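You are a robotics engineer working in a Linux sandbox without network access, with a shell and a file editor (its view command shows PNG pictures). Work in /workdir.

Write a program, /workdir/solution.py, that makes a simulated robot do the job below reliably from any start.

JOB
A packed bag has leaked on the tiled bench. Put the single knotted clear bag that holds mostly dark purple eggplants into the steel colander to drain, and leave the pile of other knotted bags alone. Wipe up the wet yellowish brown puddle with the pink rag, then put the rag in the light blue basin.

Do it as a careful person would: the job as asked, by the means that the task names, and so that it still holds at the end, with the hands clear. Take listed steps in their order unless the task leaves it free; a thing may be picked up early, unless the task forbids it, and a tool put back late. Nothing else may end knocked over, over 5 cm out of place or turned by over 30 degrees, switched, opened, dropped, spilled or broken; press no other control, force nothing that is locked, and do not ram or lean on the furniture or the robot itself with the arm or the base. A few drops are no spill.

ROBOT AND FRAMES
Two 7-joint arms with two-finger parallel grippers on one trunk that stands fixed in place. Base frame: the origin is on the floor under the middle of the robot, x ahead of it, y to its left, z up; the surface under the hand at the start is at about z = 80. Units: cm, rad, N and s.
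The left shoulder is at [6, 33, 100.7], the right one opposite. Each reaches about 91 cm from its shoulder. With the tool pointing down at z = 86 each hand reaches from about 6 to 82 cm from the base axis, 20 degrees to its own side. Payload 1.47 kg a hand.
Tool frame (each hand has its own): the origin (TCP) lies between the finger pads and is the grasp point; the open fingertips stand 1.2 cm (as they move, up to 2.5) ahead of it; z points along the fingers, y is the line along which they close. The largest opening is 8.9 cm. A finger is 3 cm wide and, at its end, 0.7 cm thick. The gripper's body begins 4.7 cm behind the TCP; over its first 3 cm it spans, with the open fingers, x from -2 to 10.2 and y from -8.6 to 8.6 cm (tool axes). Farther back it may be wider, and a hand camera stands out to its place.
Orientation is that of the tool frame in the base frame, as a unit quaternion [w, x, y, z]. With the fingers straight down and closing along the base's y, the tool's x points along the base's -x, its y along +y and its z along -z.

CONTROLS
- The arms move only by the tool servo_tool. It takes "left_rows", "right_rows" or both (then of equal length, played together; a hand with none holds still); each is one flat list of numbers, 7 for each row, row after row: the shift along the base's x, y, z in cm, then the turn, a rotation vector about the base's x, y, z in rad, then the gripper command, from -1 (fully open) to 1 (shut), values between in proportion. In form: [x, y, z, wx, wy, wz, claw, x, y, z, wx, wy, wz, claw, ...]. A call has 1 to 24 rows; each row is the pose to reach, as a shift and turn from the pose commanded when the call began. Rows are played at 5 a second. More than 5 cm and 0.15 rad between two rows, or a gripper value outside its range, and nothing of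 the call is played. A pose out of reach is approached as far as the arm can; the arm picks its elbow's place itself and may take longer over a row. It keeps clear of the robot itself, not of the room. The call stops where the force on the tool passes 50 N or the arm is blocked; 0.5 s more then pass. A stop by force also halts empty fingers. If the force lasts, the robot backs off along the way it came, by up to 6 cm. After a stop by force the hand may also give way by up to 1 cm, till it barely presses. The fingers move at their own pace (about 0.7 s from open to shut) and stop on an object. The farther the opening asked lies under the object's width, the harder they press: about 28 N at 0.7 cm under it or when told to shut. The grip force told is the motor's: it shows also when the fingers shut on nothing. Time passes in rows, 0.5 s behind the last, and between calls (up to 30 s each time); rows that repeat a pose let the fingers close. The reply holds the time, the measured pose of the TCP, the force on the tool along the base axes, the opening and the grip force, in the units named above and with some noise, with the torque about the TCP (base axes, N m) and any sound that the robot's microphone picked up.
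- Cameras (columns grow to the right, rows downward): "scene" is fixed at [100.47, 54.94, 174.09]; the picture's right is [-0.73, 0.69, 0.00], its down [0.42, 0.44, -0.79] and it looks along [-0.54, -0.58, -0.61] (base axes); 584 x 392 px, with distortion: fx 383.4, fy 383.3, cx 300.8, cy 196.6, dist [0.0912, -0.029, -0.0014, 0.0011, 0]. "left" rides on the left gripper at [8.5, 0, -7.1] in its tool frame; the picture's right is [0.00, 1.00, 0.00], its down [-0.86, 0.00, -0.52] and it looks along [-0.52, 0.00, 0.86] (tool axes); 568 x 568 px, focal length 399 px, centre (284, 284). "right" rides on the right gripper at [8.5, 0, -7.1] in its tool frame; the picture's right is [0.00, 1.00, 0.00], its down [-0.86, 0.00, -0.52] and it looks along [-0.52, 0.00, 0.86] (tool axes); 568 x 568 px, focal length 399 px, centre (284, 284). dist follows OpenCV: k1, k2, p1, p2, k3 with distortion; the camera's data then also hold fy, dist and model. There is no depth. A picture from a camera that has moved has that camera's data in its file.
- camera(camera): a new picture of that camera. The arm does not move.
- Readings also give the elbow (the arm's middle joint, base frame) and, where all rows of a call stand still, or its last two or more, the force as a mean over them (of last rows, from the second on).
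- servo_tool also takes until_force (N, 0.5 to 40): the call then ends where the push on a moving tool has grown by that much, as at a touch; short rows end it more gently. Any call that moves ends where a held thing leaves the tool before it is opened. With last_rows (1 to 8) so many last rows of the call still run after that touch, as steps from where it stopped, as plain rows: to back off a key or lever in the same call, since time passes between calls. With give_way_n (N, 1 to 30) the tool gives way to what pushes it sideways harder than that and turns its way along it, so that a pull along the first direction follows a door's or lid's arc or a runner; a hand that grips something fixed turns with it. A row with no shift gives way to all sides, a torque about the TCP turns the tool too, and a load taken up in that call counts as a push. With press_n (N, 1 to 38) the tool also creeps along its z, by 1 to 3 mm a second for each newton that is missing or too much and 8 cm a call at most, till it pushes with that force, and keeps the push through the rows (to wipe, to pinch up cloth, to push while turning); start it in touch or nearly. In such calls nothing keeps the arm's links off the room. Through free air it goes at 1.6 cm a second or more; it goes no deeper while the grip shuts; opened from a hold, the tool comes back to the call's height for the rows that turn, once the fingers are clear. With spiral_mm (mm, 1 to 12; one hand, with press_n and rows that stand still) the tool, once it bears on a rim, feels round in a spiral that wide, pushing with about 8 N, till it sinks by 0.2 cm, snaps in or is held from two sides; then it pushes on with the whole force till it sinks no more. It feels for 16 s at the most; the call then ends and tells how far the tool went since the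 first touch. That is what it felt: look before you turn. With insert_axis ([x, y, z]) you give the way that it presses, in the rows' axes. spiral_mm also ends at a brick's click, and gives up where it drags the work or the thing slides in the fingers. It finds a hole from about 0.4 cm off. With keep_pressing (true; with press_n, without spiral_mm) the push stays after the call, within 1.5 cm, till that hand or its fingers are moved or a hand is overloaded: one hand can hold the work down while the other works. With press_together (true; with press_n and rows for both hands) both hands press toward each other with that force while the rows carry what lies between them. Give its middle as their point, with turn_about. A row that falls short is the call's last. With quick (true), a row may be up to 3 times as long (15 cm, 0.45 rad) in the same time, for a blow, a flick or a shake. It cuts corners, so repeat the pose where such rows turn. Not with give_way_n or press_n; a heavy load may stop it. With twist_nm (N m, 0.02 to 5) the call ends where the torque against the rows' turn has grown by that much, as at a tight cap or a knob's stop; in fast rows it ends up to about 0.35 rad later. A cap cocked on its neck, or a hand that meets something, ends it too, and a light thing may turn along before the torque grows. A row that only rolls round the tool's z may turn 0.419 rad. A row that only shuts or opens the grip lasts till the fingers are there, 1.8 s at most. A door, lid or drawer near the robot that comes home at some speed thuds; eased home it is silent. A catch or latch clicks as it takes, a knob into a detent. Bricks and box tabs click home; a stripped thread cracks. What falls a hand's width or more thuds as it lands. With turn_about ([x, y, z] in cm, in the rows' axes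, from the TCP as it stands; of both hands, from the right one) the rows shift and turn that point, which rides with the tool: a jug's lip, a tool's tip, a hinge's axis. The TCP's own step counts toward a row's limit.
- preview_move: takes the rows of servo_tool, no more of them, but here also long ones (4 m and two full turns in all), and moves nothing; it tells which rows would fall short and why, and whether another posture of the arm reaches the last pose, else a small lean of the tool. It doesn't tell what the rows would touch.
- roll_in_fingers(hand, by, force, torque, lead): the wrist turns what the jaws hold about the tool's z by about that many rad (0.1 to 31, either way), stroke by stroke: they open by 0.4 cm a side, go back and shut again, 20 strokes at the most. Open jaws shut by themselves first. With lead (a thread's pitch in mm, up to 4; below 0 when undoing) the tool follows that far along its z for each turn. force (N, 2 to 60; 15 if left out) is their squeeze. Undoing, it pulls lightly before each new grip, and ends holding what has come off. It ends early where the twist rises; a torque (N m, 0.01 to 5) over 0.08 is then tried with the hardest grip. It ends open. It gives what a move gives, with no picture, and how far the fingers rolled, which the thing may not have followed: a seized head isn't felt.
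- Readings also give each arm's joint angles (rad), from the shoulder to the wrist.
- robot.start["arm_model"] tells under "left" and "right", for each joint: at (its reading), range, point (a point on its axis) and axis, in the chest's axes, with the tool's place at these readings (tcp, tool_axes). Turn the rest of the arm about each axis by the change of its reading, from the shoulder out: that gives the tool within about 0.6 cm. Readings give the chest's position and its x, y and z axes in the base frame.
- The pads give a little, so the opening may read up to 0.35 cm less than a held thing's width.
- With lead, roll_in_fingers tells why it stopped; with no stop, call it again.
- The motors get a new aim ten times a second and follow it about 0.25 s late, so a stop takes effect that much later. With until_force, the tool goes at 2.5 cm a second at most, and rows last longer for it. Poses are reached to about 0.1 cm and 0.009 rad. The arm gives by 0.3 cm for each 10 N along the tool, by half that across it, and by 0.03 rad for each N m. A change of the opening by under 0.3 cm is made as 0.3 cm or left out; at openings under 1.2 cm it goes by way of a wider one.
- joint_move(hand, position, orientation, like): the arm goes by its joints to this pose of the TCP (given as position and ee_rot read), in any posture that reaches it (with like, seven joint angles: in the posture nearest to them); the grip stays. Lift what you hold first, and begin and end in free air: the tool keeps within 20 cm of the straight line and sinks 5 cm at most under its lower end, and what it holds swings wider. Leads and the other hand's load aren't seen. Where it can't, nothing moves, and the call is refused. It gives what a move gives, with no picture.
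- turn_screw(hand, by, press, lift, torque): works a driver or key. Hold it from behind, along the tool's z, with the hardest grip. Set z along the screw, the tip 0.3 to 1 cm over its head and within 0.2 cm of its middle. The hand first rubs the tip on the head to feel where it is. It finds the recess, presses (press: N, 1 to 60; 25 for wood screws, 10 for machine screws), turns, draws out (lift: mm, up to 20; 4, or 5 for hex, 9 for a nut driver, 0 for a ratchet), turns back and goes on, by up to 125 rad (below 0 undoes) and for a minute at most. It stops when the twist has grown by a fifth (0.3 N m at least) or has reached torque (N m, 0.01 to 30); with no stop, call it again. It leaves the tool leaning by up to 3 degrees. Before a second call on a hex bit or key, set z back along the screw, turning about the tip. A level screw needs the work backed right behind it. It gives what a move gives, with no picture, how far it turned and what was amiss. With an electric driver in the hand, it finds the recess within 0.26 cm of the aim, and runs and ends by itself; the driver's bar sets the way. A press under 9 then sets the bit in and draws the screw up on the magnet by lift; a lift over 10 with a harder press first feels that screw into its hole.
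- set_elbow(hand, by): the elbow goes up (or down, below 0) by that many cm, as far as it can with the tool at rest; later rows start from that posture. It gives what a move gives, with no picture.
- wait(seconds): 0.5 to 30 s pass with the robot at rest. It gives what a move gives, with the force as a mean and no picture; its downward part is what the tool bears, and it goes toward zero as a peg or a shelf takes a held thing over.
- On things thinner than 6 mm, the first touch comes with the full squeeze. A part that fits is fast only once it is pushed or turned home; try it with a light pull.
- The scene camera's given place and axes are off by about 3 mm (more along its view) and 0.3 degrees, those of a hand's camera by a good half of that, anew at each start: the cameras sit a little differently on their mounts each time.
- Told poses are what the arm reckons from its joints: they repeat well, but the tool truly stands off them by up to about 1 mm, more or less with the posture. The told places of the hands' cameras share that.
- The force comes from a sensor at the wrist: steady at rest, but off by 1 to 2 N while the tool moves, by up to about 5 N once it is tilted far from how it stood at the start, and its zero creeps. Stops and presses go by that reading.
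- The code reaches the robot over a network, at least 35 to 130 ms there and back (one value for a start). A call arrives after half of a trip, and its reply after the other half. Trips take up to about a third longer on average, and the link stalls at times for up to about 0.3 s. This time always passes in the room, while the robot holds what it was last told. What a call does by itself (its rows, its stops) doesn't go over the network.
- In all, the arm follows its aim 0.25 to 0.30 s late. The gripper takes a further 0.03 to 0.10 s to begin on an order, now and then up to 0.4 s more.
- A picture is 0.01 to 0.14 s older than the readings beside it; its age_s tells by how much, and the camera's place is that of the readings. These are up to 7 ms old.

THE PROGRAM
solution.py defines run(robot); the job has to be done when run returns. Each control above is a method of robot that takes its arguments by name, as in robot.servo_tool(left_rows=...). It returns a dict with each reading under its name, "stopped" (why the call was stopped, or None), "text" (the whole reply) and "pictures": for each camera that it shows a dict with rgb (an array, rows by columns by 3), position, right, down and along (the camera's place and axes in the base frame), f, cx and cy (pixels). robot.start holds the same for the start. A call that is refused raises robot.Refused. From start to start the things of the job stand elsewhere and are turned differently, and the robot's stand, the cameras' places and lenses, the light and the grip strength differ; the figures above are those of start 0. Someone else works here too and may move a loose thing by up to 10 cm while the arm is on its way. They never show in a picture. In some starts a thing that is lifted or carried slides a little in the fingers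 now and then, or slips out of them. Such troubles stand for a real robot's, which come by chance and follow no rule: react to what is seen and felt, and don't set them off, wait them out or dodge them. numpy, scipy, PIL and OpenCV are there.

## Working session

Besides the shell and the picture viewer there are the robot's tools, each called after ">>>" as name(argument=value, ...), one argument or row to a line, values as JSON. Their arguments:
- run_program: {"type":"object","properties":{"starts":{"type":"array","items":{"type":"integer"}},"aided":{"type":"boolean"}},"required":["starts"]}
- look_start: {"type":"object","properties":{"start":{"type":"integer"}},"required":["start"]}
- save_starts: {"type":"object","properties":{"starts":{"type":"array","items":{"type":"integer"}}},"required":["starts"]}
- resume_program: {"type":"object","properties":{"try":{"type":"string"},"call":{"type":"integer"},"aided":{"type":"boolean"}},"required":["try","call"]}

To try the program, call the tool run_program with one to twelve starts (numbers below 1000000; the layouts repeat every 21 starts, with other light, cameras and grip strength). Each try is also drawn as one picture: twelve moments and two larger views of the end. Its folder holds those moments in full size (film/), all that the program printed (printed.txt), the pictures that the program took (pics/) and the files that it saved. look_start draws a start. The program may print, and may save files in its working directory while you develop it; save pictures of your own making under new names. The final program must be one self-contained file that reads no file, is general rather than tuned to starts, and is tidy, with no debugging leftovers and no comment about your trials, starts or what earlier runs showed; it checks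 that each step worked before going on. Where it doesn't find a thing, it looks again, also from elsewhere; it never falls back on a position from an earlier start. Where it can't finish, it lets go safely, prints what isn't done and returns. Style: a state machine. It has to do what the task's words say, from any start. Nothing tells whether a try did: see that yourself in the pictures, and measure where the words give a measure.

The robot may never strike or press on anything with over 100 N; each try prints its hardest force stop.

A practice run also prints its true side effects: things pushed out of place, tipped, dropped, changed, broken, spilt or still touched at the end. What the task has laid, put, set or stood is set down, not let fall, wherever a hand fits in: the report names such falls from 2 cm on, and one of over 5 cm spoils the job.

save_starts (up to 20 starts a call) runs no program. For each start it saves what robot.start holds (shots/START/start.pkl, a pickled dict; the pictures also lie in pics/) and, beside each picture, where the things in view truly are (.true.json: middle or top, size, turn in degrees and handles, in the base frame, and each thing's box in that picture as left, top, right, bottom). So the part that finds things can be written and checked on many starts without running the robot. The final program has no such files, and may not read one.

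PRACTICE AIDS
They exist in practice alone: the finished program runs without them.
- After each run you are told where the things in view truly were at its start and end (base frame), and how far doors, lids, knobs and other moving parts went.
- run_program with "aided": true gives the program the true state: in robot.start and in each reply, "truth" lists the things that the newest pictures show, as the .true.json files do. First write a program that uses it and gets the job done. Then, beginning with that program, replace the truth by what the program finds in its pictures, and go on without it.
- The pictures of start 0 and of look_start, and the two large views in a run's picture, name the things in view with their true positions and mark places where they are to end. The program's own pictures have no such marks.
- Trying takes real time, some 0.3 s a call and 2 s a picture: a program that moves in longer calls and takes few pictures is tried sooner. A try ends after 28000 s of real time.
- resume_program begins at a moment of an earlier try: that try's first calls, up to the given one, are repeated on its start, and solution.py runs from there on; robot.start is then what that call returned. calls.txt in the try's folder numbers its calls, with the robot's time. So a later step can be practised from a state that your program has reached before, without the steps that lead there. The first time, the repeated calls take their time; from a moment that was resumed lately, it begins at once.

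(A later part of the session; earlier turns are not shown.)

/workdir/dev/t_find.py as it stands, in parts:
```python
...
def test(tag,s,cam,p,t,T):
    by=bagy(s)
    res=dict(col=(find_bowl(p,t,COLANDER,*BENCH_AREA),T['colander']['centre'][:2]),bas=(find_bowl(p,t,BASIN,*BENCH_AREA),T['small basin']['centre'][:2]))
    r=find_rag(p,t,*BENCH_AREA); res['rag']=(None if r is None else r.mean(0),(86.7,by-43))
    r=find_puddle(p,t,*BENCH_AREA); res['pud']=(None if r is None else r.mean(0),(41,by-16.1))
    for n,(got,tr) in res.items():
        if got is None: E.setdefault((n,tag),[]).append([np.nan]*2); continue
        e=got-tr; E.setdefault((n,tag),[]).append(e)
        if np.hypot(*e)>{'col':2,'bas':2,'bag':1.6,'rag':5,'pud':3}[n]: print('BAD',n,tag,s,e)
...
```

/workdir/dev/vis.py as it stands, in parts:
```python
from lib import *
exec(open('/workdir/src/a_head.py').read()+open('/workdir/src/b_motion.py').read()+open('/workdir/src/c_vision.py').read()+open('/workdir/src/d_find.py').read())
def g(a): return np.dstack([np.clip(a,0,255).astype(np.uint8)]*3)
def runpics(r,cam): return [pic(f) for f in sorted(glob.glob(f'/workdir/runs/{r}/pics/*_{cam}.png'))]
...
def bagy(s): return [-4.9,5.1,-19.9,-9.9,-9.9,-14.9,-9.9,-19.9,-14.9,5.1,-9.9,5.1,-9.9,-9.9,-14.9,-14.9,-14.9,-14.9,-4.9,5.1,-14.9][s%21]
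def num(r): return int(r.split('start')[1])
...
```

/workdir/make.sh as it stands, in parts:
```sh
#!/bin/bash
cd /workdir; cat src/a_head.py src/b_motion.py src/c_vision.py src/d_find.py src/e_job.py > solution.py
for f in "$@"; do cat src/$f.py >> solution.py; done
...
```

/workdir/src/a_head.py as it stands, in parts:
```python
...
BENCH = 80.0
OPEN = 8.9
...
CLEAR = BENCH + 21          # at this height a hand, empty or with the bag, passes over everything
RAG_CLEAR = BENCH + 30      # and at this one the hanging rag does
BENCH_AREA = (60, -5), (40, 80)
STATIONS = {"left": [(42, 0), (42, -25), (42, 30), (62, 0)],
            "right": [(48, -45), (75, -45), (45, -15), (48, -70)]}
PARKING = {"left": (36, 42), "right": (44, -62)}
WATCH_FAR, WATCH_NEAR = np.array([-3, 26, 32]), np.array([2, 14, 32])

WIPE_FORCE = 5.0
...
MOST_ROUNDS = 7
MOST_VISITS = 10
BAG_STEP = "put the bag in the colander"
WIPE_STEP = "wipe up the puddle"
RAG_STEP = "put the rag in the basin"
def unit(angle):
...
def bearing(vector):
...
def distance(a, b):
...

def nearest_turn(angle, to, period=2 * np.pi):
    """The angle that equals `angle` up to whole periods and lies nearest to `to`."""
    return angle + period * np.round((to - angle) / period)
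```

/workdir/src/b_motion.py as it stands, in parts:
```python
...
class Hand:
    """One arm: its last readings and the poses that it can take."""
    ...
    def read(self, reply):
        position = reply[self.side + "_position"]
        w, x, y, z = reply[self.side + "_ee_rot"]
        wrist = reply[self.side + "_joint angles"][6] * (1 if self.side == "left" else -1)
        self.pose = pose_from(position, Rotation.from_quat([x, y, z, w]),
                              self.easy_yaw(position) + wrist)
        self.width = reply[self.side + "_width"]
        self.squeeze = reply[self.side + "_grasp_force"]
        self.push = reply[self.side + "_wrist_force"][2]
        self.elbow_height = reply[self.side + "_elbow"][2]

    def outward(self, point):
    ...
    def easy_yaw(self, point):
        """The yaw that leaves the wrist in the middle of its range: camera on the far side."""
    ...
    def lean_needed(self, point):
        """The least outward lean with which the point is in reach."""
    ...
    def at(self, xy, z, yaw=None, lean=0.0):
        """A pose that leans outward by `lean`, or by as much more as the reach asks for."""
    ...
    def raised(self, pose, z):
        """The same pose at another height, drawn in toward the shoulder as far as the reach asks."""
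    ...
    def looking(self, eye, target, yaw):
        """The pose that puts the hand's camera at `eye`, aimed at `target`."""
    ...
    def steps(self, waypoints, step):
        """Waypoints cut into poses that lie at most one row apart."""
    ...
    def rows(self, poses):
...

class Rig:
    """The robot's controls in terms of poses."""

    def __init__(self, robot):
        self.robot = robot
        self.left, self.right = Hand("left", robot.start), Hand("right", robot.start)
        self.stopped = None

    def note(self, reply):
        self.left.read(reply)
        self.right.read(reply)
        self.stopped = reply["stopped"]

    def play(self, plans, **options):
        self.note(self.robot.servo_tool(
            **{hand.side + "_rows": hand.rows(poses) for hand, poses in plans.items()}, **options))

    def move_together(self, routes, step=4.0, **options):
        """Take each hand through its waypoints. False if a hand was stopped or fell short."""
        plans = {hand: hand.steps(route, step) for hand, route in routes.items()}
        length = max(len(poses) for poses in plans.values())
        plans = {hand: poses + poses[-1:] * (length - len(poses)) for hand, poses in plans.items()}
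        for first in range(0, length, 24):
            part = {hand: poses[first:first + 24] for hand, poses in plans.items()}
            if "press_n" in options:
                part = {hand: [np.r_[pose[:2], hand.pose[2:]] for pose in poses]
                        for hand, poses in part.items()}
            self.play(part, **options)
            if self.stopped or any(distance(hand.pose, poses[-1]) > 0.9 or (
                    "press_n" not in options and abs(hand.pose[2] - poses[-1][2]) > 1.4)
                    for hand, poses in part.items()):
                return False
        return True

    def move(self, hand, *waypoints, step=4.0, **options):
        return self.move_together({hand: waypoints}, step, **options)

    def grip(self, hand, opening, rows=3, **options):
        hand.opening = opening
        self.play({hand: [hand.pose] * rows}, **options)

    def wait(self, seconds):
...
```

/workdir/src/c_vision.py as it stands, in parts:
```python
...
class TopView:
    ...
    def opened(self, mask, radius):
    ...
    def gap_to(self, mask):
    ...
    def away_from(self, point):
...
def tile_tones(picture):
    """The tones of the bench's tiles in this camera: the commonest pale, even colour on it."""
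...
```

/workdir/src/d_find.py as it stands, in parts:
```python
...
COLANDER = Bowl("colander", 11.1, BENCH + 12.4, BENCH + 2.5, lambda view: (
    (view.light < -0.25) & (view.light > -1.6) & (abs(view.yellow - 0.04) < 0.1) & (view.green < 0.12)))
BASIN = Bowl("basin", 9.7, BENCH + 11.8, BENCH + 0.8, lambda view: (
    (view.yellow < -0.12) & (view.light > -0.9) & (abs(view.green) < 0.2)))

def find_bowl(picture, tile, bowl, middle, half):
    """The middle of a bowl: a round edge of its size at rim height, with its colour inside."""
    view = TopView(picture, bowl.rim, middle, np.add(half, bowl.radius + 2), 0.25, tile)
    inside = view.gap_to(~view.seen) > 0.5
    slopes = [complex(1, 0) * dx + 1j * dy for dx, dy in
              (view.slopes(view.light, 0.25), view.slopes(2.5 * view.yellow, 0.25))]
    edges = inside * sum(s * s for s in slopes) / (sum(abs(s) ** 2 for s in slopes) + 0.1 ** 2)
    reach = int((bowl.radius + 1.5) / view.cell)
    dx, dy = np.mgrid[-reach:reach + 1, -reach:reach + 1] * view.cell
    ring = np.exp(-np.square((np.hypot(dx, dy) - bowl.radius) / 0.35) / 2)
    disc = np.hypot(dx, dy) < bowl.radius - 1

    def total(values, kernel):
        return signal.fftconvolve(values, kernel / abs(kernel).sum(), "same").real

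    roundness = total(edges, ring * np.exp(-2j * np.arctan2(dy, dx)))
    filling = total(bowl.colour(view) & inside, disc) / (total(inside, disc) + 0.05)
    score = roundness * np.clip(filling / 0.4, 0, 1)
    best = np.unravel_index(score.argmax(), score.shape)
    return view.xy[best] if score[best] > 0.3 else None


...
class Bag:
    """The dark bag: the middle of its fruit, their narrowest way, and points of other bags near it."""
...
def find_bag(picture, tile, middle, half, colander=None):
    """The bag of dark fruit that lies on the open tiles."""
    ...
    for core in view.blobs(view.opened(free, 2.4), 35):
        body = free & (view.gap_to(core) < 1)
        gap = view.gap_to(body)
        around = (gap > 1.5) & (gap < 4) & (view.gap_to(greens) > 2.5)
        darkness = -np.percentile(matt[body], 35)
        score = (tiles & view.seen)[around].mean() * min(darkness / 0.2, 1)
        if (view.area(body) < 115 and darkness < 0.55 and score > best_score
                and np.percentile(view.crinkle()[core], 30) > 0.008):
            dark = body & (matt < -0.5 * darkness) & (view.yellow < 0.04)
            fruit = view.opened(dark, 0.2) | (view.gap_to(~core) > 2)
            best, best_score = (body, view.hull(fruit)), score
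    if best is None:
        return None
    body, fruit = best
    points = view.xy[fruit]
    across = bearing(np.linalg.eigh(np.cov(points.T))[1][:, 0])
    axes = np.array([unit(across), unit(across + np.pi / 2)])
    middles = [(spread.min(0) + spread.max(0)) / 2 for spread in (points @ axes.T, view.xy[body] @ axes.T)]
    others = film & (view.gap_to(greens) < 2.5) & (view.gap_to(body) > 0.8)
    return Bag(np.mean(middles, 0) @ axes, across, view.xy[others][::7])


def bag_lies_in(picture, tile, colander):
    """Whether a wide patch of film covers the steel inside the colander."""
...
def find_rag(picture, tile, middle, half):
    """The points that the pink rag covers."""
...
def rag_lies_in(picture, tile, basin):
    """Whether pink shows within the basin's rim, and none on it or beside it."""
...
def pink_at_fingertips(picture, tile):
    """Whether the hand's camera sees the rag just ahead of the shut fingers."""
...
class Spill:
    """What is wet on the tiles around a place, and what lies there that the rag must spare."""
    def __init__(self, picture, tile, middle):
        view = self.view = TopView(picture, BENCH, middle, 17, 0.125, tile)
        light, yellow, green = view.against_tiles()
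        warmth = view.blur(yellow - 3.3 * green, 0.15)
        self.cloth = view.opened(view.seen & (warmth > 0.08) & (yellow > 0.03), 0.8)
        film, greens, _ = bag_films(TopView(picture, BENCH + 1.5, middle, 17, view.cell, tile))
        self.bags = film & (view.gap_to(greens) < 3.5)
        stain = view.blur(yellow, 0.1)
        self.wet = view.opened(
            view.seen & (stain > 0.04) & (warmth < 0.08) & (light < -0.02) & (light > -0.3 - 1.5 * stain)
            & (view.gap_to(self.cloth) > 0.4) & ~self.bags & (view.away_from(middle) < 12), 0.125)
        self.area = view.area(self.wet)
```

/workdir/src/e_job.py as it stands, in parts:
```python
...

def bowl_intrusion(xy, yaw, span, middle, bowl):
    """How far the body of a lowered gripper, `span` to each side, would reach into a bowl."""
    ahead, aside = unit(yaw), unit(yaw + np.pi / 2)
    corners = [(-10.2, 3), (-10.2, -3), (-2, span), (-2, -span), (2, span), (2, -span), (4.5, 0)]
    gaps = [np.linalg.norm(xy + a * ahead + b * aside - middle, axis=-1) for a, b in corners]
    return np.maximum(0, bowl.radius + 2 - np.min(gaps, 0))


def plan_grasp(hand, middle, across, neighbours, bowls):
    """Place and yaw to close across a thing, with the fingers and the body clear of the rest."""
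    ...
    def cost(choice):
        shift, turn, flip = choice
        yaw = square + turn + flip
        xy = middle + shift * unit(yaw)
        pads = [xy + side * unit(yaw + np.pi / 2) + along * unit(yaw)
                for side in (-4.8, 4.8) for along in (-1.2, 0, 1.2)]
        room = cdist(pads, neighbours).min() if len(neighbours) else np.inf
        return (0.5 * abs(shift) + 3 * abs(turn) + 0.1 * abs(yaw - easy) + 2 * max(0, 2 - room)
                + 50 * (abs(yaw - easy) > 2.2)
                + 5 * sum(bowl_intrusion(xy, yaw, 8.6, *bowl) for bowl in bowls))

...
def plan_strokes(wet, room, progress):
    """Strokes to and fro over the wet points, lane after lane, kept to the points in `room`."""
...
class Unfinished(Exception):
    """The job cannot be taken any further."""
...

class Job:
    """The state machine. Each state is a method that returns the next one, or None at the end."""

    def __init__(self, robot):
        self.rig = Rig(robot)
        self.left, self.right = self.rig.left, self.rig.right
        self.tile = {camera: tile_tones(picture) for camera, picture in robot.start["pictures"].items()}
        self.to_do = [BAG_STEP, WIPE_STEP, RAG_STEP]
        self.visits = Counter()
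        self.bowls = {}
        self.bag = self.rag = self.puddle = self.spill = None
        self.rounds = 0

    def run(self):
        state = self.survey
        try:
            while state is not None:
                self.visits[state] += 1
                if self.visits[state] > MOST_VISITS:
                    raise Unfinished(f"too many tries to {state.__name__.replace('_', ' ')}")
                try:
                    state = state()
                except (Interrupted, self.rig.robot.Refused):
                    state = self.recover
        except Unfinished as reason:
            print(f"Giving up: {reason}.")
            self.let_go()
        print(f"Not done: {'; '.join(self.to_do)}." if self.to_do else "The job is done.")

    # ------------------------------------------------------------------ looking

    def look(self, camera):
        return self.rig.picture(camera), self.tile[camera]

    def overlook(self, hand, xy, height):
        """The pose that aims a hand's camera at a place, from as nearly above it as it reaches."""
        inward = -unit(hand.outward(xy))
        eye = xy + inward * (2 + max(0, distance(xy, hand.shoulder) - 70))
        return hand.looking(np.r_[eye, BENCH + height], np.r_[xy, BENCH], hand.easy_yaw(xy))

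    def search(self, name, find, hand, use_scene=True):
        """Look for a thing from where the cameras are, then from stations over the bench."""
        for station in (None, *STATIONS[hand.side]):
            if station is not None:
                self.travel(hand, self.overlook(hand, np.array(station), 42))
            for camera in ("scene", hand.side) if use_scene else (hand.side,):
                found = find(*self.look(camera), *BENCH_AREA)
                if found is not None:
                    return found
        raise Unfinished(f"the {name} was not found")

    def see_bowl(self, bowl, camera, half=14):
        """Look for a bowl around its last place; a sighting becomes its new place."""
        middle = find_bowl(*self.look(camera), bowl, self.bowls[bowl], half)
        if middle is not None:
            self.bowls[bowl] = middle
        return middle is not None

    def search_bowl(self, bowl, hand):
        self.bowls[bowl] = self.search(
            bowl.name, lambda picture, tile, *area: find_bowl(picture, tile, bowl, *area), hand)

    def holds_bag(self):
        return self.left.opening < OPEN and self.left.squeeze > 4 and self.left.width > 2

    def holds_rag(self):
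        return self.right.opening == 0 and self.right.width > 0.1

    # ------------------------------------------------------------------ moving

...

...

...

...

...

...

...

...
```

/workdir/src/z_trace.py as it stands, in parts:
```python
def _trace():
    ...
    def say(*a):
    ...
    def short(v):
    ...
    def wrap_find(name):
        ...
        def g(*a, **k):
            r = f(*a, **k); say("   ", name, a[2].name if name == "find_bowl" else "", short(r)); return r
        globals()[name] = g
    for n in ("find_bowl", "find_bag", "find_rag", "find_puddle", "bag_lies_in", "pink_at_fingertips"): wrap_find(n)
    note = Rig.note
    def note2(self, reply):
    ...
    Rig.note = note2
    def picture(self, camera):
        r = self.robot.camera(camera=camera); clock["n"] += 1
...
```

```bash
cd /workdir
python - <<'E'
p='src/d_find.py'; s=open(p).read()
s=s.replace('''            dark = body & (matt < -0.5 * darkness) & (view.yellow < 0.04)
            fruit = view.opened(dark, 0.2) | (view.gap_to(~core) > 2)
''','''            fruit = view.opened(body & (matt < -0.5 * darkness), 0.6) | (view.gap_to(~core) > 2)
''').replace("Bag(np.mean(middles, 0) @ axes","Bag(np.average(middles, 0, (2, 1)) @ axes")
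s=s.replace("(view.away_from(middle) < 12), 0.125)","(view.away_from(middle) < 15), 0.125)")
open(p,'w').write(s)

p='src/b_motion.py'; s=open(p).read()
s=s.replace('''        self.squeeze = reply[self.side + "_grasp_force"]
        self.push = reply[self.side + "_wrist_force"][2]
        self.elbow_height = reply[self.side + "_elbow"][2]
''','''
    @property
    def loaded(self):
        """Whether something keeps the fingers apart though they are told to shut."""
        return self.opening == 0 and self.width > 0.1

    def stands_at(self, pose):
        return np.all(abs(pose - self.pose) < [0.5, 0.5, 0.5, 0.05, 0.05, 0.05])
''')
old=s[s.index("class Rig:"):]
s=s.replace(old,'''class Rig:
    """The robot's controls in terms of poses."""

    def __init__(self, robot):
        self.robot = robot
        self.left, self.right = Hand("left", robot.start), Hand("right", robot.start)

    def play(self, hand, poses, **options):
        """Play one call's rows. False if the call was stopped."""
        reply = self.robot.servo_tool(**{hand.side + "_rows": hand.rows(poses)}, **options)
        self.left.read(reply)
        self.right.read(reply)
        return not reply["stopped"]

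    def move(self, hand, *waypoints, step=4.0, **options):
        """Take a hand through waypoints. False if it was stopped or fell short."""
        poses = hand.steps(waypoints, step)
        for first in range(0, len(poses), 24):
            part = poses[first:first + 24]
            if "press_n" in options:
                part = [np.r_[pose[:2], hand.pose[2:]] for pose in part]
            if not self.play(hand, part, **options) or distance(hand.pose, part[-1]) > 1.2:
                return False
            if "press_n" not in options and abs(hand.pose[2] - part[-1][2]) > 1.5:
                return False
        return True

    def grip(self, hand, opening, rows=3, **options):
        hand.opening = opening
        self.play(hand, [hand.pose] * rows, **options)

    def picture(self, camera):
        return self.robot.camera(camera=camera)["pictures"][camera]
''')
open(p,'w').write(s)

p='src/a_head.py'; s=open(p).read()
s=s.replace('''WATCH_FAR, WATCH_NEAR = np.array([-3, 26, 32]), np.array([2, 14, 32])
''','''
# Offsets from the puddle: where the left camera watches it from, where that camera waits while
# the right hand wipes, and where the rag waits meanwhile.
WATCH_FROM = (1, 26, 33), (10, 26, 33)
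STAND_BACK = (1, 45, 38)
RAG_ASIDE = (13, -10)
''')
open(p,'w').write(s)

p='src/e_job.py'; s=open(p).read()
old=s[s.index("class Job:"):]
s=s.replace(old,'''class Job:
    """The state machine. Each state is a method that returns the next one, or None at the end."""

    def __init__(self, robot):
        self.rig = Rig(robot)
        self.left, self.right = self.rig.left, self.rig.right
        self.refused = robot.Refused
        self.tile = {camera: tile_tones(picture) for camera, picture in robot.start["pictures"].items()}
        self.to_do = [BAG_STEP, WIPE_STEP, RAG_STEP]
        self.bowls = {}
        self.bag = self.rag = self.puddle = self.spill = None
        self.rounds = 0
        self.doubted = False

    def run(self, state):
        visits = Counter()
        try:
            while state is not None:
                visits[state] += 1
                if visits[state] > MOST_VISITS:
                    raise Unfinished(f"too many tries to {state.__name__.replace('_', ' ')}")
                try:
                    state = state()
                except (Interrupted, self.refused):
                    state = self.recover
        except Unfinished as reason:
            print(f"Giving up: {reason}.")
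            self.let_go()
        print(f"Not done: {'; '.join(self.to_do)}." if self.to_do else "The job is done.")

    # ------------------------------------------------------------------ looking

    def look(self, camera):
        return self.rig.picture(camera), self.tile[camera]

    def overlook(self, hand, xy, height):
        """Aim a hand's camera at a place, from as nearly above it as the arm reaches."""
        eye = xy - unit(hand.outward(xy)) * (4 + max(0, distance(xy, hand.shoulder) - 66))
        self.travel(hand, hand.looking(np.r_[eye, BENCH + height], np.r_[xy, BENCH], hand.easy_yaw(xy)))

    def search(self, name, find, hand, use_scene=True):
        """Look for a thing from where the cameras are, then from stations over the bench."""
        for station in (None, *STATIONS[hand.side]):
            if station is not None:
                self.park(self.right if hand is self.left else self.left)
                self.overlook(hand, np.array(station), 42)
            for camera in ("scene", hand.side) if use_scene else (hand.side,):
                found = find(*self.look(camera), *BENCH_AREA)
                if found is not None:
                    return found
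        raise Unfinished(f"the {name} was not found")

    def search_bowl(self, bowl, hand):
        self.bowls[bowl] = self.search(bowl.name, partial(find_bowl, bowl), hand)

    def see_bowl(self, bowl, camera, half=14):
        """Look for a bowl around its last place; a sighting becomes its new place."""
        middle = find_bowl(bowl, *self.look(camera), self.bowls[bowl], half)
        if middle is not None:
            self.bowls[bowl] = middle
        return middle is not None

    def see_bag(self):
        return find_bag(*self.look("left"), self.bag.middle, 16, self.bowls[COLANDER])

    def has_moved(self, middle, before, slack):
        """Whether the last look before a grasp asks for measuring anew; it is heeded once in a row."""
        self.doubted = not self.doubted and (middle is None or distance(middle, before) > slack)
        return self.doubted

    def watch(self, offset):
        """Put the left hand's camera at this offset from the puddle, aimed at it."""
        aim = np.r_[self.puddle.mean(0), BENCH]
        self.travel(self.left, self.left.looking(aim + offset, aim, self.left.easy_yaw(aim) + 1.4))

    # ------------------------------------------------------------------ moving

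    def go(self, hand, *waypoints, step=4.0, **options):
        loaded = hand.loaded
        if not self.rig.move(hand, *waypoints, step=step, **options) or loaded and not hand.loaded:
            raise Interrupted

    def travel(self, hand, pose, step=4.0):
        """Go to a pose by a way that passes over everything on the bench."""
        height = RAG_CLEAR if hand is self.right and hand.loaded else CLEAR
        if not hand.stands_at(pose):
            route = [hand.raised(end, height) for end in (hand.pose, pose) if end[2] < height - 1]
            self.go(hand, *route, pose, step=step)

    def park(self, hand):
        xy = PARKING[hand.side]
        self.travel(hand, hand.at(xy, BENCH + 38, hand.easy_yaw(xy)))

    def lower(self, hand, z, force):
        """Go down to z, or until the hand bears on something; gives the height reached."""
        self.rig.move(hand, np.r_[hand.pose[:2], z, hand.pose[3:]], step=0.5, until_force=force)
        return hand.pose[2]

    def over_bowl(self, hand, bowl, z, tilt=0.2):
        """A pose over a bowl's middle, tilted so that the hand's camera stays clear of the rim."""
        yaw = hand.pose[3]
        return np.r_[self.bowls[bowl] + 0.8 * unit(yaw), z, yaw, -tilt * unit(yaw)]

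    def bring_to(self, bowl, hand, high, low):
        """Bring a load over a bowl. False unless the cameras then see the bowl right under it."""
        if not self.see_bowl(bowl, "scene"):
            self.search_bowl(bowl, hand)
        middle = self.bowls[bowl]
        yaw = hand.easy_yaw(middle) + np.clip(hand.pose[3] - hand.easy_yaw(middle), -1.9, 1)
        self.travel(hand, hand.at(middle, high, yaw), step=2.5)
        seen = self.see_bowl(bowl, hand.side, 4)
        self.go(hand, self.over_bowl(hand, bowl, low), step=2)
        again = find_bowl(bowl, *self.look("scene"), middle, 14)
        return seen if again is None else distance(again, middle) < 2

    # ------------------------------------------------------------------ states: the bag

    def survey(self):
        self.puddle = self.search("puddle", find_puddle, self.left)
        self.search_bowl(COLANDER, self.left)
        self.search_bowl(BASIN, self.right)
        return self.seek_bag

    def seek_bag(self):
        self.park(self.right)
        find = partial(find_bag, colander=self.bowls[COLANDER])
        self.bag = self.search("bag of eggplants", find, self.left, use_scene=False)
        return self.sight_bag

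    def sight_bag(self):
        """Measure the bag from above."""
        aim = self.bag.middle
        self.overlook(self.left, aim, 34)
        self.see_bowl(COLANDER, "scene")
        bag = self.see_bag()
        if bag is None:
            return self.seek_bag
        self.bag = bag
        return self.grasp_bag if distance(bag.middle, aim) < 3 else self.sight_bag

    def grasp_bag(self):
        """Take the bag round its fruit, and lift it far enough to tell that they are held."""
        hand, bag = self.left, self.bag
        xy, yaw = plan_grasp(hand, bag.middle, bag.across, bag.neighbours, self.bowls)
        self.travel(hand, hand.at(xy, BENCH + 12, yaw))
        near = self.see_bag()
        if self.has_moved(near and near.middle, bag.middle, 2):
            return self.sight_bag
        self.go(hand, hand.at(xy, BENCH + 9))
        if self.lower(hand, BENCH + 2.8, 8) > BENCH + 3.6:
            return self.sight_bag
        for opening in (7.5, 5.5, 0):
            self.rig.grip(hand, opening)
        if hand.width > 3:
            self.go(hand, hand.at(xy, BENCH + 8), step=0.7)
        if hand.width > 3:
            return self.carry_bag
        self.lower(hand, BENCH + 3, 2.5)
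        self.rig.grip(hand, OPEN, rows=4)
        return self.sight_bag

    def carry_bag(self):
        arrived = self.bring_to(COLANDER, self.left, BENCH + 25, COLANDER.rim + 5)
        return self.set_bag if arrived else self.carry_bag

    def set_bag(self):
        """Lower the bag until the colander bears it, then let go."""
        hand = self.left
        if self.lower(hand, COLANDER.floor + 2.4, 2.5) > COLANDER.floor + 8.5 and hand.loaded:
            return self.carry_bag
        self.rig.grip(hand, OPEN, rows=4)
        self.go(hand, hand.raised(hand.pose, COLANDER.rim + 5), step=1.5)
        return self.check_bag

    def check_bag(self):
        hand = self.left
        self.travel(hand, hand.at(self.bowls[COLANDER], BENCH + 25))
        if not self.see_bowl(COLANDER, "left", 5):
            self.search_bowl(COLANDER, hand)
            return self.check_bag
        if not bag_lies_in(*self.look("left"), self.bowls[COLANDER]):
            return self.seek_bag
        self.to_do.remove(BAG_STEP)
        return self.seek_rag

    # ------------------------------------------------------------------ states: the puddle

    def seek_rag(self):
        self.park(self.left)
        self.rag = self.search("pink rag", find_rag, self.right)
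        return self.sight_rag

    def short_of_rag(self, back, z):
        """A pose from which the right hand's camera sees the rag ahead of the fingers."""
        hand, middle = self.right, self.rag.mean(0)
        lean = min(hand.lean_needed(np.r_[middle, BENCH + 2]), 0.6)
        xy = middle - back * min(lean / 0.5, 1) * unit(hand.outward(middle))
        return hand.at(xy, z, hand.easy_yaw(middle), lean)

    def sight_rag(self):
        aim = self.rag.mean(0)
        self.travel(self.right, self.short_of_rag(14, BENCH + 26))
        self.see_bowl(BASIN, "scene")
        rag = find_rag(*self.look("right"), aim, 22)
        if rag is None:
            return self.seek_rag
        self.rag = rag
        return self.pinch_rag if distance(rag.mean(0), aim) < 6 else self.sight_rag

    def pinch_pose(self):
        """Where the open fingers are to come down on the rag: far out, in the basin, or near by."""
        hand, middle = self.right, self.rag.mean(0)
        outward = unit(hand.outward(middle))
        xy = middle - 0.14 * np.ptp(self.rag @ outward) * outward
        lean = hand.lean_needed(np.r_[xy + 1.5 * outward, BENCH])
        if lean > 0.1:
            return hand.at(xy, BENCH + 6, hand.easy_yaw(xy), lean)
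        if distance(middle, self.bowls[BASIN]) < BASIN.radius - 3:
            return self.over_bowl(hand, BASIN, BASIN.rim, tilt=0.35)
        bags = [] if self.spill is None else self.spill.view.xy[self.spill.bags][::9]
        xy, yaw = plan_grasp(hand, middle, narrowest_way(self.rag), bags, self.bowls)
        return hand.at(xy, BENCH + 8, yaw)

    def pinch_rag(self):
        """Set the open fingers on the rag, gather a fold between them, and draw it up."""
        hand, middle = self.right, self.rag.mean(0)
        self.go(hand, self.short_of_rag(6, BENCH + 15))
        near = find_rag(*self.look("right"), middle, 22)
        if self.has_moved(None if near is None else near.mean(0), middle, 3.5):
            return self.sight_rag
        pose = self.pinch_pose()
        self.go(hand, hand.raised(pose, BENCH + 15), pose, step=2)
        if np.ptp(self.rag, axis=0).max() < 16 and self.lower(hand, BENCH + 3.1, 3):
            self.rig.grip(hand, 0, rows=5)
        if not hand.loaded:
            self.rig.grip(hand, OPEN, rows=1)
            self.lower(hand, BENCH + 0.8, 4)
            self.rig.grip(hand, 0, rows=6, press_n=6)
        xy, back = pose[:2], np.r_[pose[4:], 0, 0, 0, 0] * (pose[4:] @ unit(hand.outward(pose)) > 0)
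        self.rig.move(hand, hand.raised(pose - 5 * back, BENCH + 13),
                      hand.raised(pose - 22 * back, RAG_CLEAR), step=2)
        if hand.loaded and pink_at_fingertips(*self.look("right")):
            return self.inspect if WIPE_STEP in self.to_do else self.carry_rag
        self.rig.grip(hand, OPEN)
        return self.sight_rag

    def inspect(self):
        """Hold the rag aside and look for what is wet; it takes two viewpoints to call the bench dry."""
        hand, middle = self.right, self.puddle.mean(0)
        self.travel(hand, hand.at(middle + RAG_ASIDE, RAG_CLEAR, hand.easy_yaw(middle) + 0.5), step=3)
        for offset in WATCH_FROM:
            self.watch(offset)
            self.spill = Spill(*self.look("left"), middle)
            if self.rounds == 0 and self.spill.area > 20:
                self.puddle = self.spill.view.xy[self.spill.wet]
            if self.rounds < 2 or self.spill.area > (0.2 if self.rounds < 4 else 1):
                return self.wipe if self.rounds < MOST_ROUNDS else self.carry_rag
        self.to_do.remove(WIPE_STEP)
        return self.carry_rag

    def wipe(self):
        """One round: let the rag soak amid the wet, then go over all of that lengthwise and across."""
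        hand, spill, view = self.right, self.spill, self.spill.view
        middle, yaw = self.puddle.mean(0), hand.pose[3]
        self.watch(STAND_BACK)
        self.see_bowl(BASIN, "scene")
        room = view.xy[(view.gap_to(spill.bags) > 3.2) & (view.gap_to(spill.cloth) > 1.5)
                       & (bowl_intrusion(view.xy, yaw, 6, self.bowls) == 0)]
        wet = np.vstack([view.xy[spill.wet], self.puddle]) if self.rounds < 2 else view.xy[spill.wet]
        progress = bearing(middle - view.xy[spill.bags].mean(0)) if spill.bags.any() else 0
        start = room[cdist(room, [wet.mean(0)]).argmin()]
        self.travel(hand, hand.at(start, BENCH + 7), step=3)
        if self.lower(hand, BENCH + 2.2, 3) > BENCH + 5.5:
            raise Interrupted
        self.rig.grip(hand, 0, rows=20 if self.rounds == 0 else 5, press_n=WIPE_FORCE)
        for turn in (0, np.pi / 2):
            strokes = [np.r_[xy, hand.pose[2:]] for xy in plan_strokes(wet, room, progress + turn)]
            self.go(hand, *strokes, step=1.3, press_n=WIPE_FORCE)
        self.go(hand, hand.at(start, hand.pose[2] + 8), step=1.5)
        self.rounds += 1
        return self.inspect

    # ------------------------------------------------------------------ states: the rag

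    def carry_rag(self):
        self.park(self.left)
        arrived = self.bring_to(BASIN, self.right, RAG_CLEAR + 4, RAG_CLEAR - 1)
        return self.set_rag if arrived else self.carry_rag

    def set_rag(self):
        """Lower the rag until it lies heaped on the basin's floor, then let go."""
        hand = self.right
        self.go(hand, self.over_bowl(hand, BASIN, BASIN.rim + 7), step=1.5)
        if self.lower(hand, BASIN.floor + 4.5, 3) > BASIN.floor + 8 and hand.loaded:
            return self.carry_rag
        self.rig.grip(hand, 5, rows=5)
        self.go(hand, hand.raised(hand.pose, BASIN.rim + 6), step=1.2)
        self.rig.grip(hand, OPEN)
        return self.check_rag

    def check_rag(self):
        hand = self.right
        self.travel(hand, hand.at(self.bowls[BASIN], RAG_CLEAR))
        if not self.see_bowl(BASIN, "right", 5):
            self.search_bowl(BASIN, hand)
            return self.check_rag
        if not rag_lies_in(*self.look("right"), self.bowls[BASIN]):
            return self.seek_rag
        self.to_do.remove(RAG_STEP)
        return self.withdraw

    def withdraw(self):
        self.park(self.left)
        self.park(self.right)

    # ------------------------------------------------------------------ trouble

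    def recover(self):
        """Rise clear, and take the job up again according to what the hands still hold."""
        for hand in (self.left, self.right):
            if hand.opening < OPEN and not hand.loaded:
                self.rig.grip(hand, 5)
            if hand.pose[2] < CLEAR - 1:
                self.rig.move(hand, hand.raised(hand.pose, CLEAR), step=2)
            if hand.opening < OPEN and not hand.loaded:
                self.rig.grip(hand, OPEN)
        if BASIN not in self.bowls:
            return self.survey
        if BAG_STEP in self.to_do:
            return self.carry_bag if self.left.loaded else self.check_bag
        if RAG_STEP not in self.to_do:
            return self.withdraw
        if WIPE_STEP in self.to_do:
            return self.inspect if self.right.loaded else self.seek_rag
        return self.carry_rag if self.right.loaded else self.check_rag

    def let_go(self):
        """Set down what is still held, the bag where it lay and the rag on the puddle's place."""
        for hand in (self.left, self.right):
            with suppress(Interrupted, self.refused):
                if hand.loaded:
                    place = self.bag.middle if hand is self.left else self.puddle.mean(0)
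                    self.travel(hand, hand.at(place, BENCH + 11), step=2.5)
                    self.lower(hand, BENCH + 3, 3)
                self.rig.grip(hand, OPEN, rows=4)
                self.park(hand)


def run(robot):
    job = Job(robot)
    job.run(job.survey)
''')
s=s.replace('''def bowl_intrusion(xy, yaw, span, middle, bowl):
    """How far the body of a lowered gripper, `span` to each side, would reach into a bowl."""
''','''def bowl_intrusion(xy, yaw, span, bowls):
    """How far the body of a lowered gripper, `span` to each side, would reach into the bowls."""
''').replace('''    gaps = [np.linalg.norm(xy + a * ahead + b * aside - middle, axis=-1) for a, b in corners]
    return np.maximum(0, bowl.radius + 2 - np.min(gaps, 0))
''','''    gaps = [np.linalg.norm(xy + a * ahead + b * aside - middle, axis=-1) - bowl.radius
            for a, b in corners for bowl, middle in bowls.items()]
    return np.maximum(0, 2 - np.min(gaps, 0))
''').replace("+ 5 * sum(bowl_intrusion(xy, yaw, 8.6, *bowl) for bowl in bowls))","+ 5 * bowl_intrusion(xy, yaw, 8.6, bowls))")
s=s.replace("        xy, back = pose[:2], np.r_","        back = np.r_")
open(p,'w').write(s)

p='src/d_find.py'; s=open(p).read()
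s=s.replace("def find_bowl(picture, tile, bowl, middle, half):","def find_bowl(bowl, picture, tile, middle, half):")
s=s.replace("    across = bearing(np.linalg.eigh(np.cov(points.T))[1][:, 0])\n","    across = narrowest_way(points)\n")
open(p,'w').write(s)
p='src/a_head.py'; s=open(p).read()
s=s.replace('''def nearest_turn(''','''def narrowest_way(points):
    return bearing(np.linalg.eigh(np.cov(points.T))[1][:, 0])


def nearest_turn(''')
open(p,'w').write(s)

p='src/z_trace.py'; s=open(p).read()
s=s.replace('a[2].name if','a[0].name if').replace('"bag_lies_in",','"bag_lies_in", "rag_lies_in",')
old=s[s.index("    note = Rig.note"):s.index("    def picture(")]
s=s.replace(old,'''    def play(self, hand, poses, **options):
        r = self.robot.servo_tool(**{hand.side + "_rows": hand.rows(poses)}, **options)
        self.left.read(r); self.right.read(r); clock["t"] = r["time"]; clock["n"] += 1
        s = hand.side
        say("  ", s[0], hand.pose.round(2).tolist(), "w", hand.width, "g", r[s + "_grasp_force"], "fz", r[s + "_wrist_force"][2], "el", round(r[s + "_elbow"][2]), r["stopped"] or "")
        return not r["stopped"]
    Rig.play = play
''')
open(p,'w').write(s)
E
sed -i 's/find_bowl(p,t,COLANDER,/find_bowl(COLANDER,p,t,/; s/find_bowl(p,t,BASIN,/find_bowl(BASIN,p,t,/' dev/t_find.py
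cd dev; cat > t5.py <<'E'
from vis import *
for r,idx in (('011_start0',range(7,11)),('011_start2',range(7,13)),('011_start11',range(7,11)),('011_start4',[7])):
    P=runpics(r,'left'); t=tile_tones(P[0]); print(r,[round(Spill(P[i],t,np.array([41,bagy(num(r))-16.1])).area,2) for i in idx if i<len(P)])
E
python t5.py
```

```text
011_start0 [np.float64(20.39), np.float64(2.09), np.float64(1.55)]
011_start2 [np.float64(18.92), np.float64(5.12), np.float64(1.8), np.float64(2.52), np.float64(1.73), np.float64(1.97)]
011_start11 [np.float64(6.77), np.float64(1.16), np.float64(0.38)]
011_start4 [np.float64(62.62)]
```

```bash
cd /workdir && ls && cat make.sh && cat src/a_head.py src/b_motion.py
```

```text
dev
make.sh
pics
runs
shots
solution.py
src
start0
#!/bin/bash
cd /workdir; cat src/a_head.py src/b_motion.py src/c_vision.py src/d_find.py src/e_job.py > solution.py
for f in "$@"; do cat src/$f.py >> solution.py; done
python -c "import ast;ast.parse(open('solution.py').read())"; wc -l solution.py
"""Drain the leaking bag in the colander, wipe up its puddle, and put the rag in the basin.

The job is a state machine (class Job). The left hand moves the bag and then watches the
bench; the right hand works the rag. Lengths are in cm and angles in rad, in the base frame.
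"""
from collections import Counter
from contextlib import suppress
from dataclasses import dataclass
from functools import partial
from itertools import product

import cv2
import numpy as np
from scipy import ndimage, signal
from scipy.spatial import cKDTree
from scipy.spatial.distance import cdist
from scipy.spatial.transform import Rotation

BENCH = 80.0
OPEN = 8.9
SHOULDER = {"left": np.array([6.0, 33.0, 100.7]), "right": np.array([6.0, -33.0, 100.7])}
ARM_SPAN, WRIST_OFFSET, HAND_LENGTH = 63.6, 7.6, 24.7
CAMERA_AT = np.array([8.5, 0.0, -7.1])
CAMERA_LOOKS = np.array([-0.52, 0.0, 0.854])
POINTING_DOWN = Rotation.from_euler("y", np.pi)

CLEAR = BENCH + 21          # at this height a hand, empty or with the bag, passes over everything
RAG_CLEAR = BENCH + 30      # and at this one the hanging rag does
BENCH_AREA = (60, -5), (40, 80)
STATIONS = {"left": [(42, 0), (42, -25), (42, 30), (62, 0)],
            "right": [(48, -45), (75, -45), (45, -15), (48, -70)]}
PARKING = {"left": (36, 42), "right": (44, -62)}

# Offsets from the puddle: where the left camera watches it from, where that camera waits while
# the right hand wipes, and where the rag waits meanwhile.
WATCH_FROM = (1, 26, 33), (10, 26, 33)
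STAND_BACK = (1, 45, 38)
RAG_ASIDE = (13, -10)

WIPE_FORCE = 5.0
LANE = 2.0
MOST_ROUNDS = 7
MOST_VISITS = 10

BAG_STEP = "put the bag in the colander"
WIPE_STEP = "wipe up the puddle"
RAG_STEP = "put the rag in the basin"


def unit(angle):
    return np.array([np.cos(angle), np.sin(angle)])


def bearing(vector):
    return float(np.arctan2(vector[1], vector[0]))


def distance(a, b):
    return float(np.hypot(a[0] - b[0], a[1] - b[1]))


def narrowest_way(points):
    return bearing(np.linalg.eigh(np.cov(points.T))[1][:, 0])


def nearest_turn(angle, to, period=2 * np.pi):
    """The angle that equals `angle` up to whole periods and lies nearest to `to`."""
    return angle + period * np.round((to - angle) / period)


# ---------------------------------------------------------------------------------- motion
# A pose is [x, y, z, yaw, lean_x, lean_y]. The yaw is the bearing from the hand's camera to
# its fingers, counted without wrapping so that the wrist stays off its stops. The lean is the
# way the fingertips are tilted from straight down; its length is the tilt.

def attitude(pose):
    return (Rotation.from_rotvec([pose[5], -pose[4], 0]) * Rotation.from_euler("z", pose[3])
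            * POINTING_DOWN)


def pose_from(position, rotation, near_yaw):
    fingers = rotation.apply([0, 0, 1])
    lean = np.arccos(np.clip(-fingers[2], -1, 1)) * unit(bearing(fingers))
    upright = Rotation.from_rotvec([-lean[1], lean[0], 0]) * rotation
    return np.array([*position, nearest_turn(bearing(upright.apply([-1, 0, 0])), near_yaw), *lean])


class Hand:
    """One arm: its last readings and the poses that it can take."""

    def __init__(self, side, reply):
        self.side = side
        self.shoulder = SHOULDER[side]
        self.opening = OPEN
        self.read(reply)

    def read(self, reply):
        position = reply[self.side + "_position"]
        w, x, y, z = reply[self.side + "_ee_rot"]
        wrist = reply[self.side + "_joint angles"][6] * (1 if self.side == "left" else -1)
        self.pose = pose_from(position, Rotation.from_quat([x, y, z, w]),
                              self.easy_yaw(position) + wrist)
        self.width = reply[self.side + "_width"]

    @property
    def loaded(self):
        """Whether something keeps the fingers apart though they are told to shut."""
        return self.opening == 0 and self.width > 0.1

    def stands_at(self, pose):
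        return np.all(abs(pose - self.pose) < [0.5, 0.5, 0.5, 0.05, 0.05, 0.05])

    def outward(self, point):
        return bearing(np.subtract(point[:2], self.shoulder[:2]))

    def easy_yaw(self, point):
        """The yaw that leaves the wrist in the middle of its range: camera on the far side."""
        return self.outward(point) + np.pi

    def stretch(self, point, lean):
        """How far the wrist is from the shoulder, with the hand at a point and leaning outward."""
        out = distance(point, self.shoulder) - HAND_LENGTH * np.sin(lean) - WRIST_OFFSET * np.cos(lean)
        up = point[2] - self.shoulder[2] + HAND_LENGTH * np.cos(lean) - WRIST_OFFSET * np.sin(lean)
        return np.hypot(out, up)

    def lean_needed(self, point):
        """The least outward lean with which the point is in reach."""
        leans = np.arange(0, 1, 0.02)
        return min(leans[self.stretch(point, leans) <= ARM_SPAN], default=1.0)

    def at(self, xy, z, yaw=None, lean=0.0):
        """A pose that leans outward by `lean`, or by as much more as the reach asks for."""
        point = [xy[0], xy[1], z]
        lean = max(lean, self.lean_needed(point))
        yaw = self.pose[3] if yaw is None else yaw
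        return np.array([*point, yaw, *(lean * unit(self.outward(point)))])

    def raised(self, pose, z):
        """The same pose at another height, drawn in toward the shoulder as far as the reach asks."""
        pose = np.r_[pose[:2], z, pose[3:]]
        outward = unit(self.outward(pose))
        while self.stretch(pose, pose[4:] @ outward) > ARM_SPAN + 0.3:
            pose[:2] -= 0.5 * outward
        return pose

    def looking(self, eye, target, yaw):
        """The pose that puts the hand's camera at `eye`, aimed at `target`."""
        rotation = attitude([0, 0, 0, yaw, 0, 0])
        swing, _ = Rotation.align_vectors([np.subtract(target, eye)], [rotation.apply(CAMERA_LOOKS)])
        rotation = swing * rotation
        return pose_from(eye - rotation.apply(CAMERA_AT), rotation, yaw)

    def steps(self, waypoints, step):
        """Waypoints cut into poses that lie at most one row apart."""
        poses, last = [], self.pose
        for pose in waypoints:
            change = pose - last
            turn = abs(change[3]) + np.hypot(*change[4:])
            count = max(1, int(np.ceil(max(np.linalg.norm(change[:3]) / step, turn / 0.13))))
            poses += [last + change * k / count for k in range(1, count + 1)]
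            last = pose
        return poses

    def rows(self, poses):
        back = attitude(self.pose).inv()
        claw = float(np.clip(1 - 2 * self.opening / OPEN, -1, 1))
        return [float(value) for pose in poses for value in
                (*(pose[:3] - self.pose[:3]), *(attitude(pose) * back).as_rotvec(), claw)]


class Rig:
    """The robot's controls in terms of poses."""

    def __init__(self, robot):
        self.robot = robot
        self.left, self.right = Hand("left", robot.start), Hand("right", robot.start)

    def play(self, hand, poses, **options):
        """Play one call's rows. False if the call was stopped."""
        reply = self.robot.servo_tool(**{hand.side + "_rows": hand.rows(poses)}, **options)
        self.left.read(reply)
        self.right.read(reply)
        return not reply["stopped"]

    def move(self, hand, *waypoints, step=4.0, **options):
        """Take a hand through waypoints. False if it was stopped or fell short."""
        poses = hand.steps(waypoints, step)
        for first in range(0, len(poses), 24):
            part = poses[first:first + 24]
            if "press_n" in options:
                part = [np.r_[pose[:2], hand.pose[2:]] for pose in part]
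            if not self.play(hand, part, **options) or distance(hand.pose, part[-1]) > 1.2:
                return False
            if "press_n" not in options and abs(hand.pose[2] - part[-1][2]) > 1.5:
                return False
        return True

    def grip(self, hand, opening, rows=3, **options):
        hand.opening = opening
        self.play(hand, [hand.pose] * rows, **options)

    def picture(self, camera):
        return self.robot.camera(camera=camera)["pictures"][camera]
```

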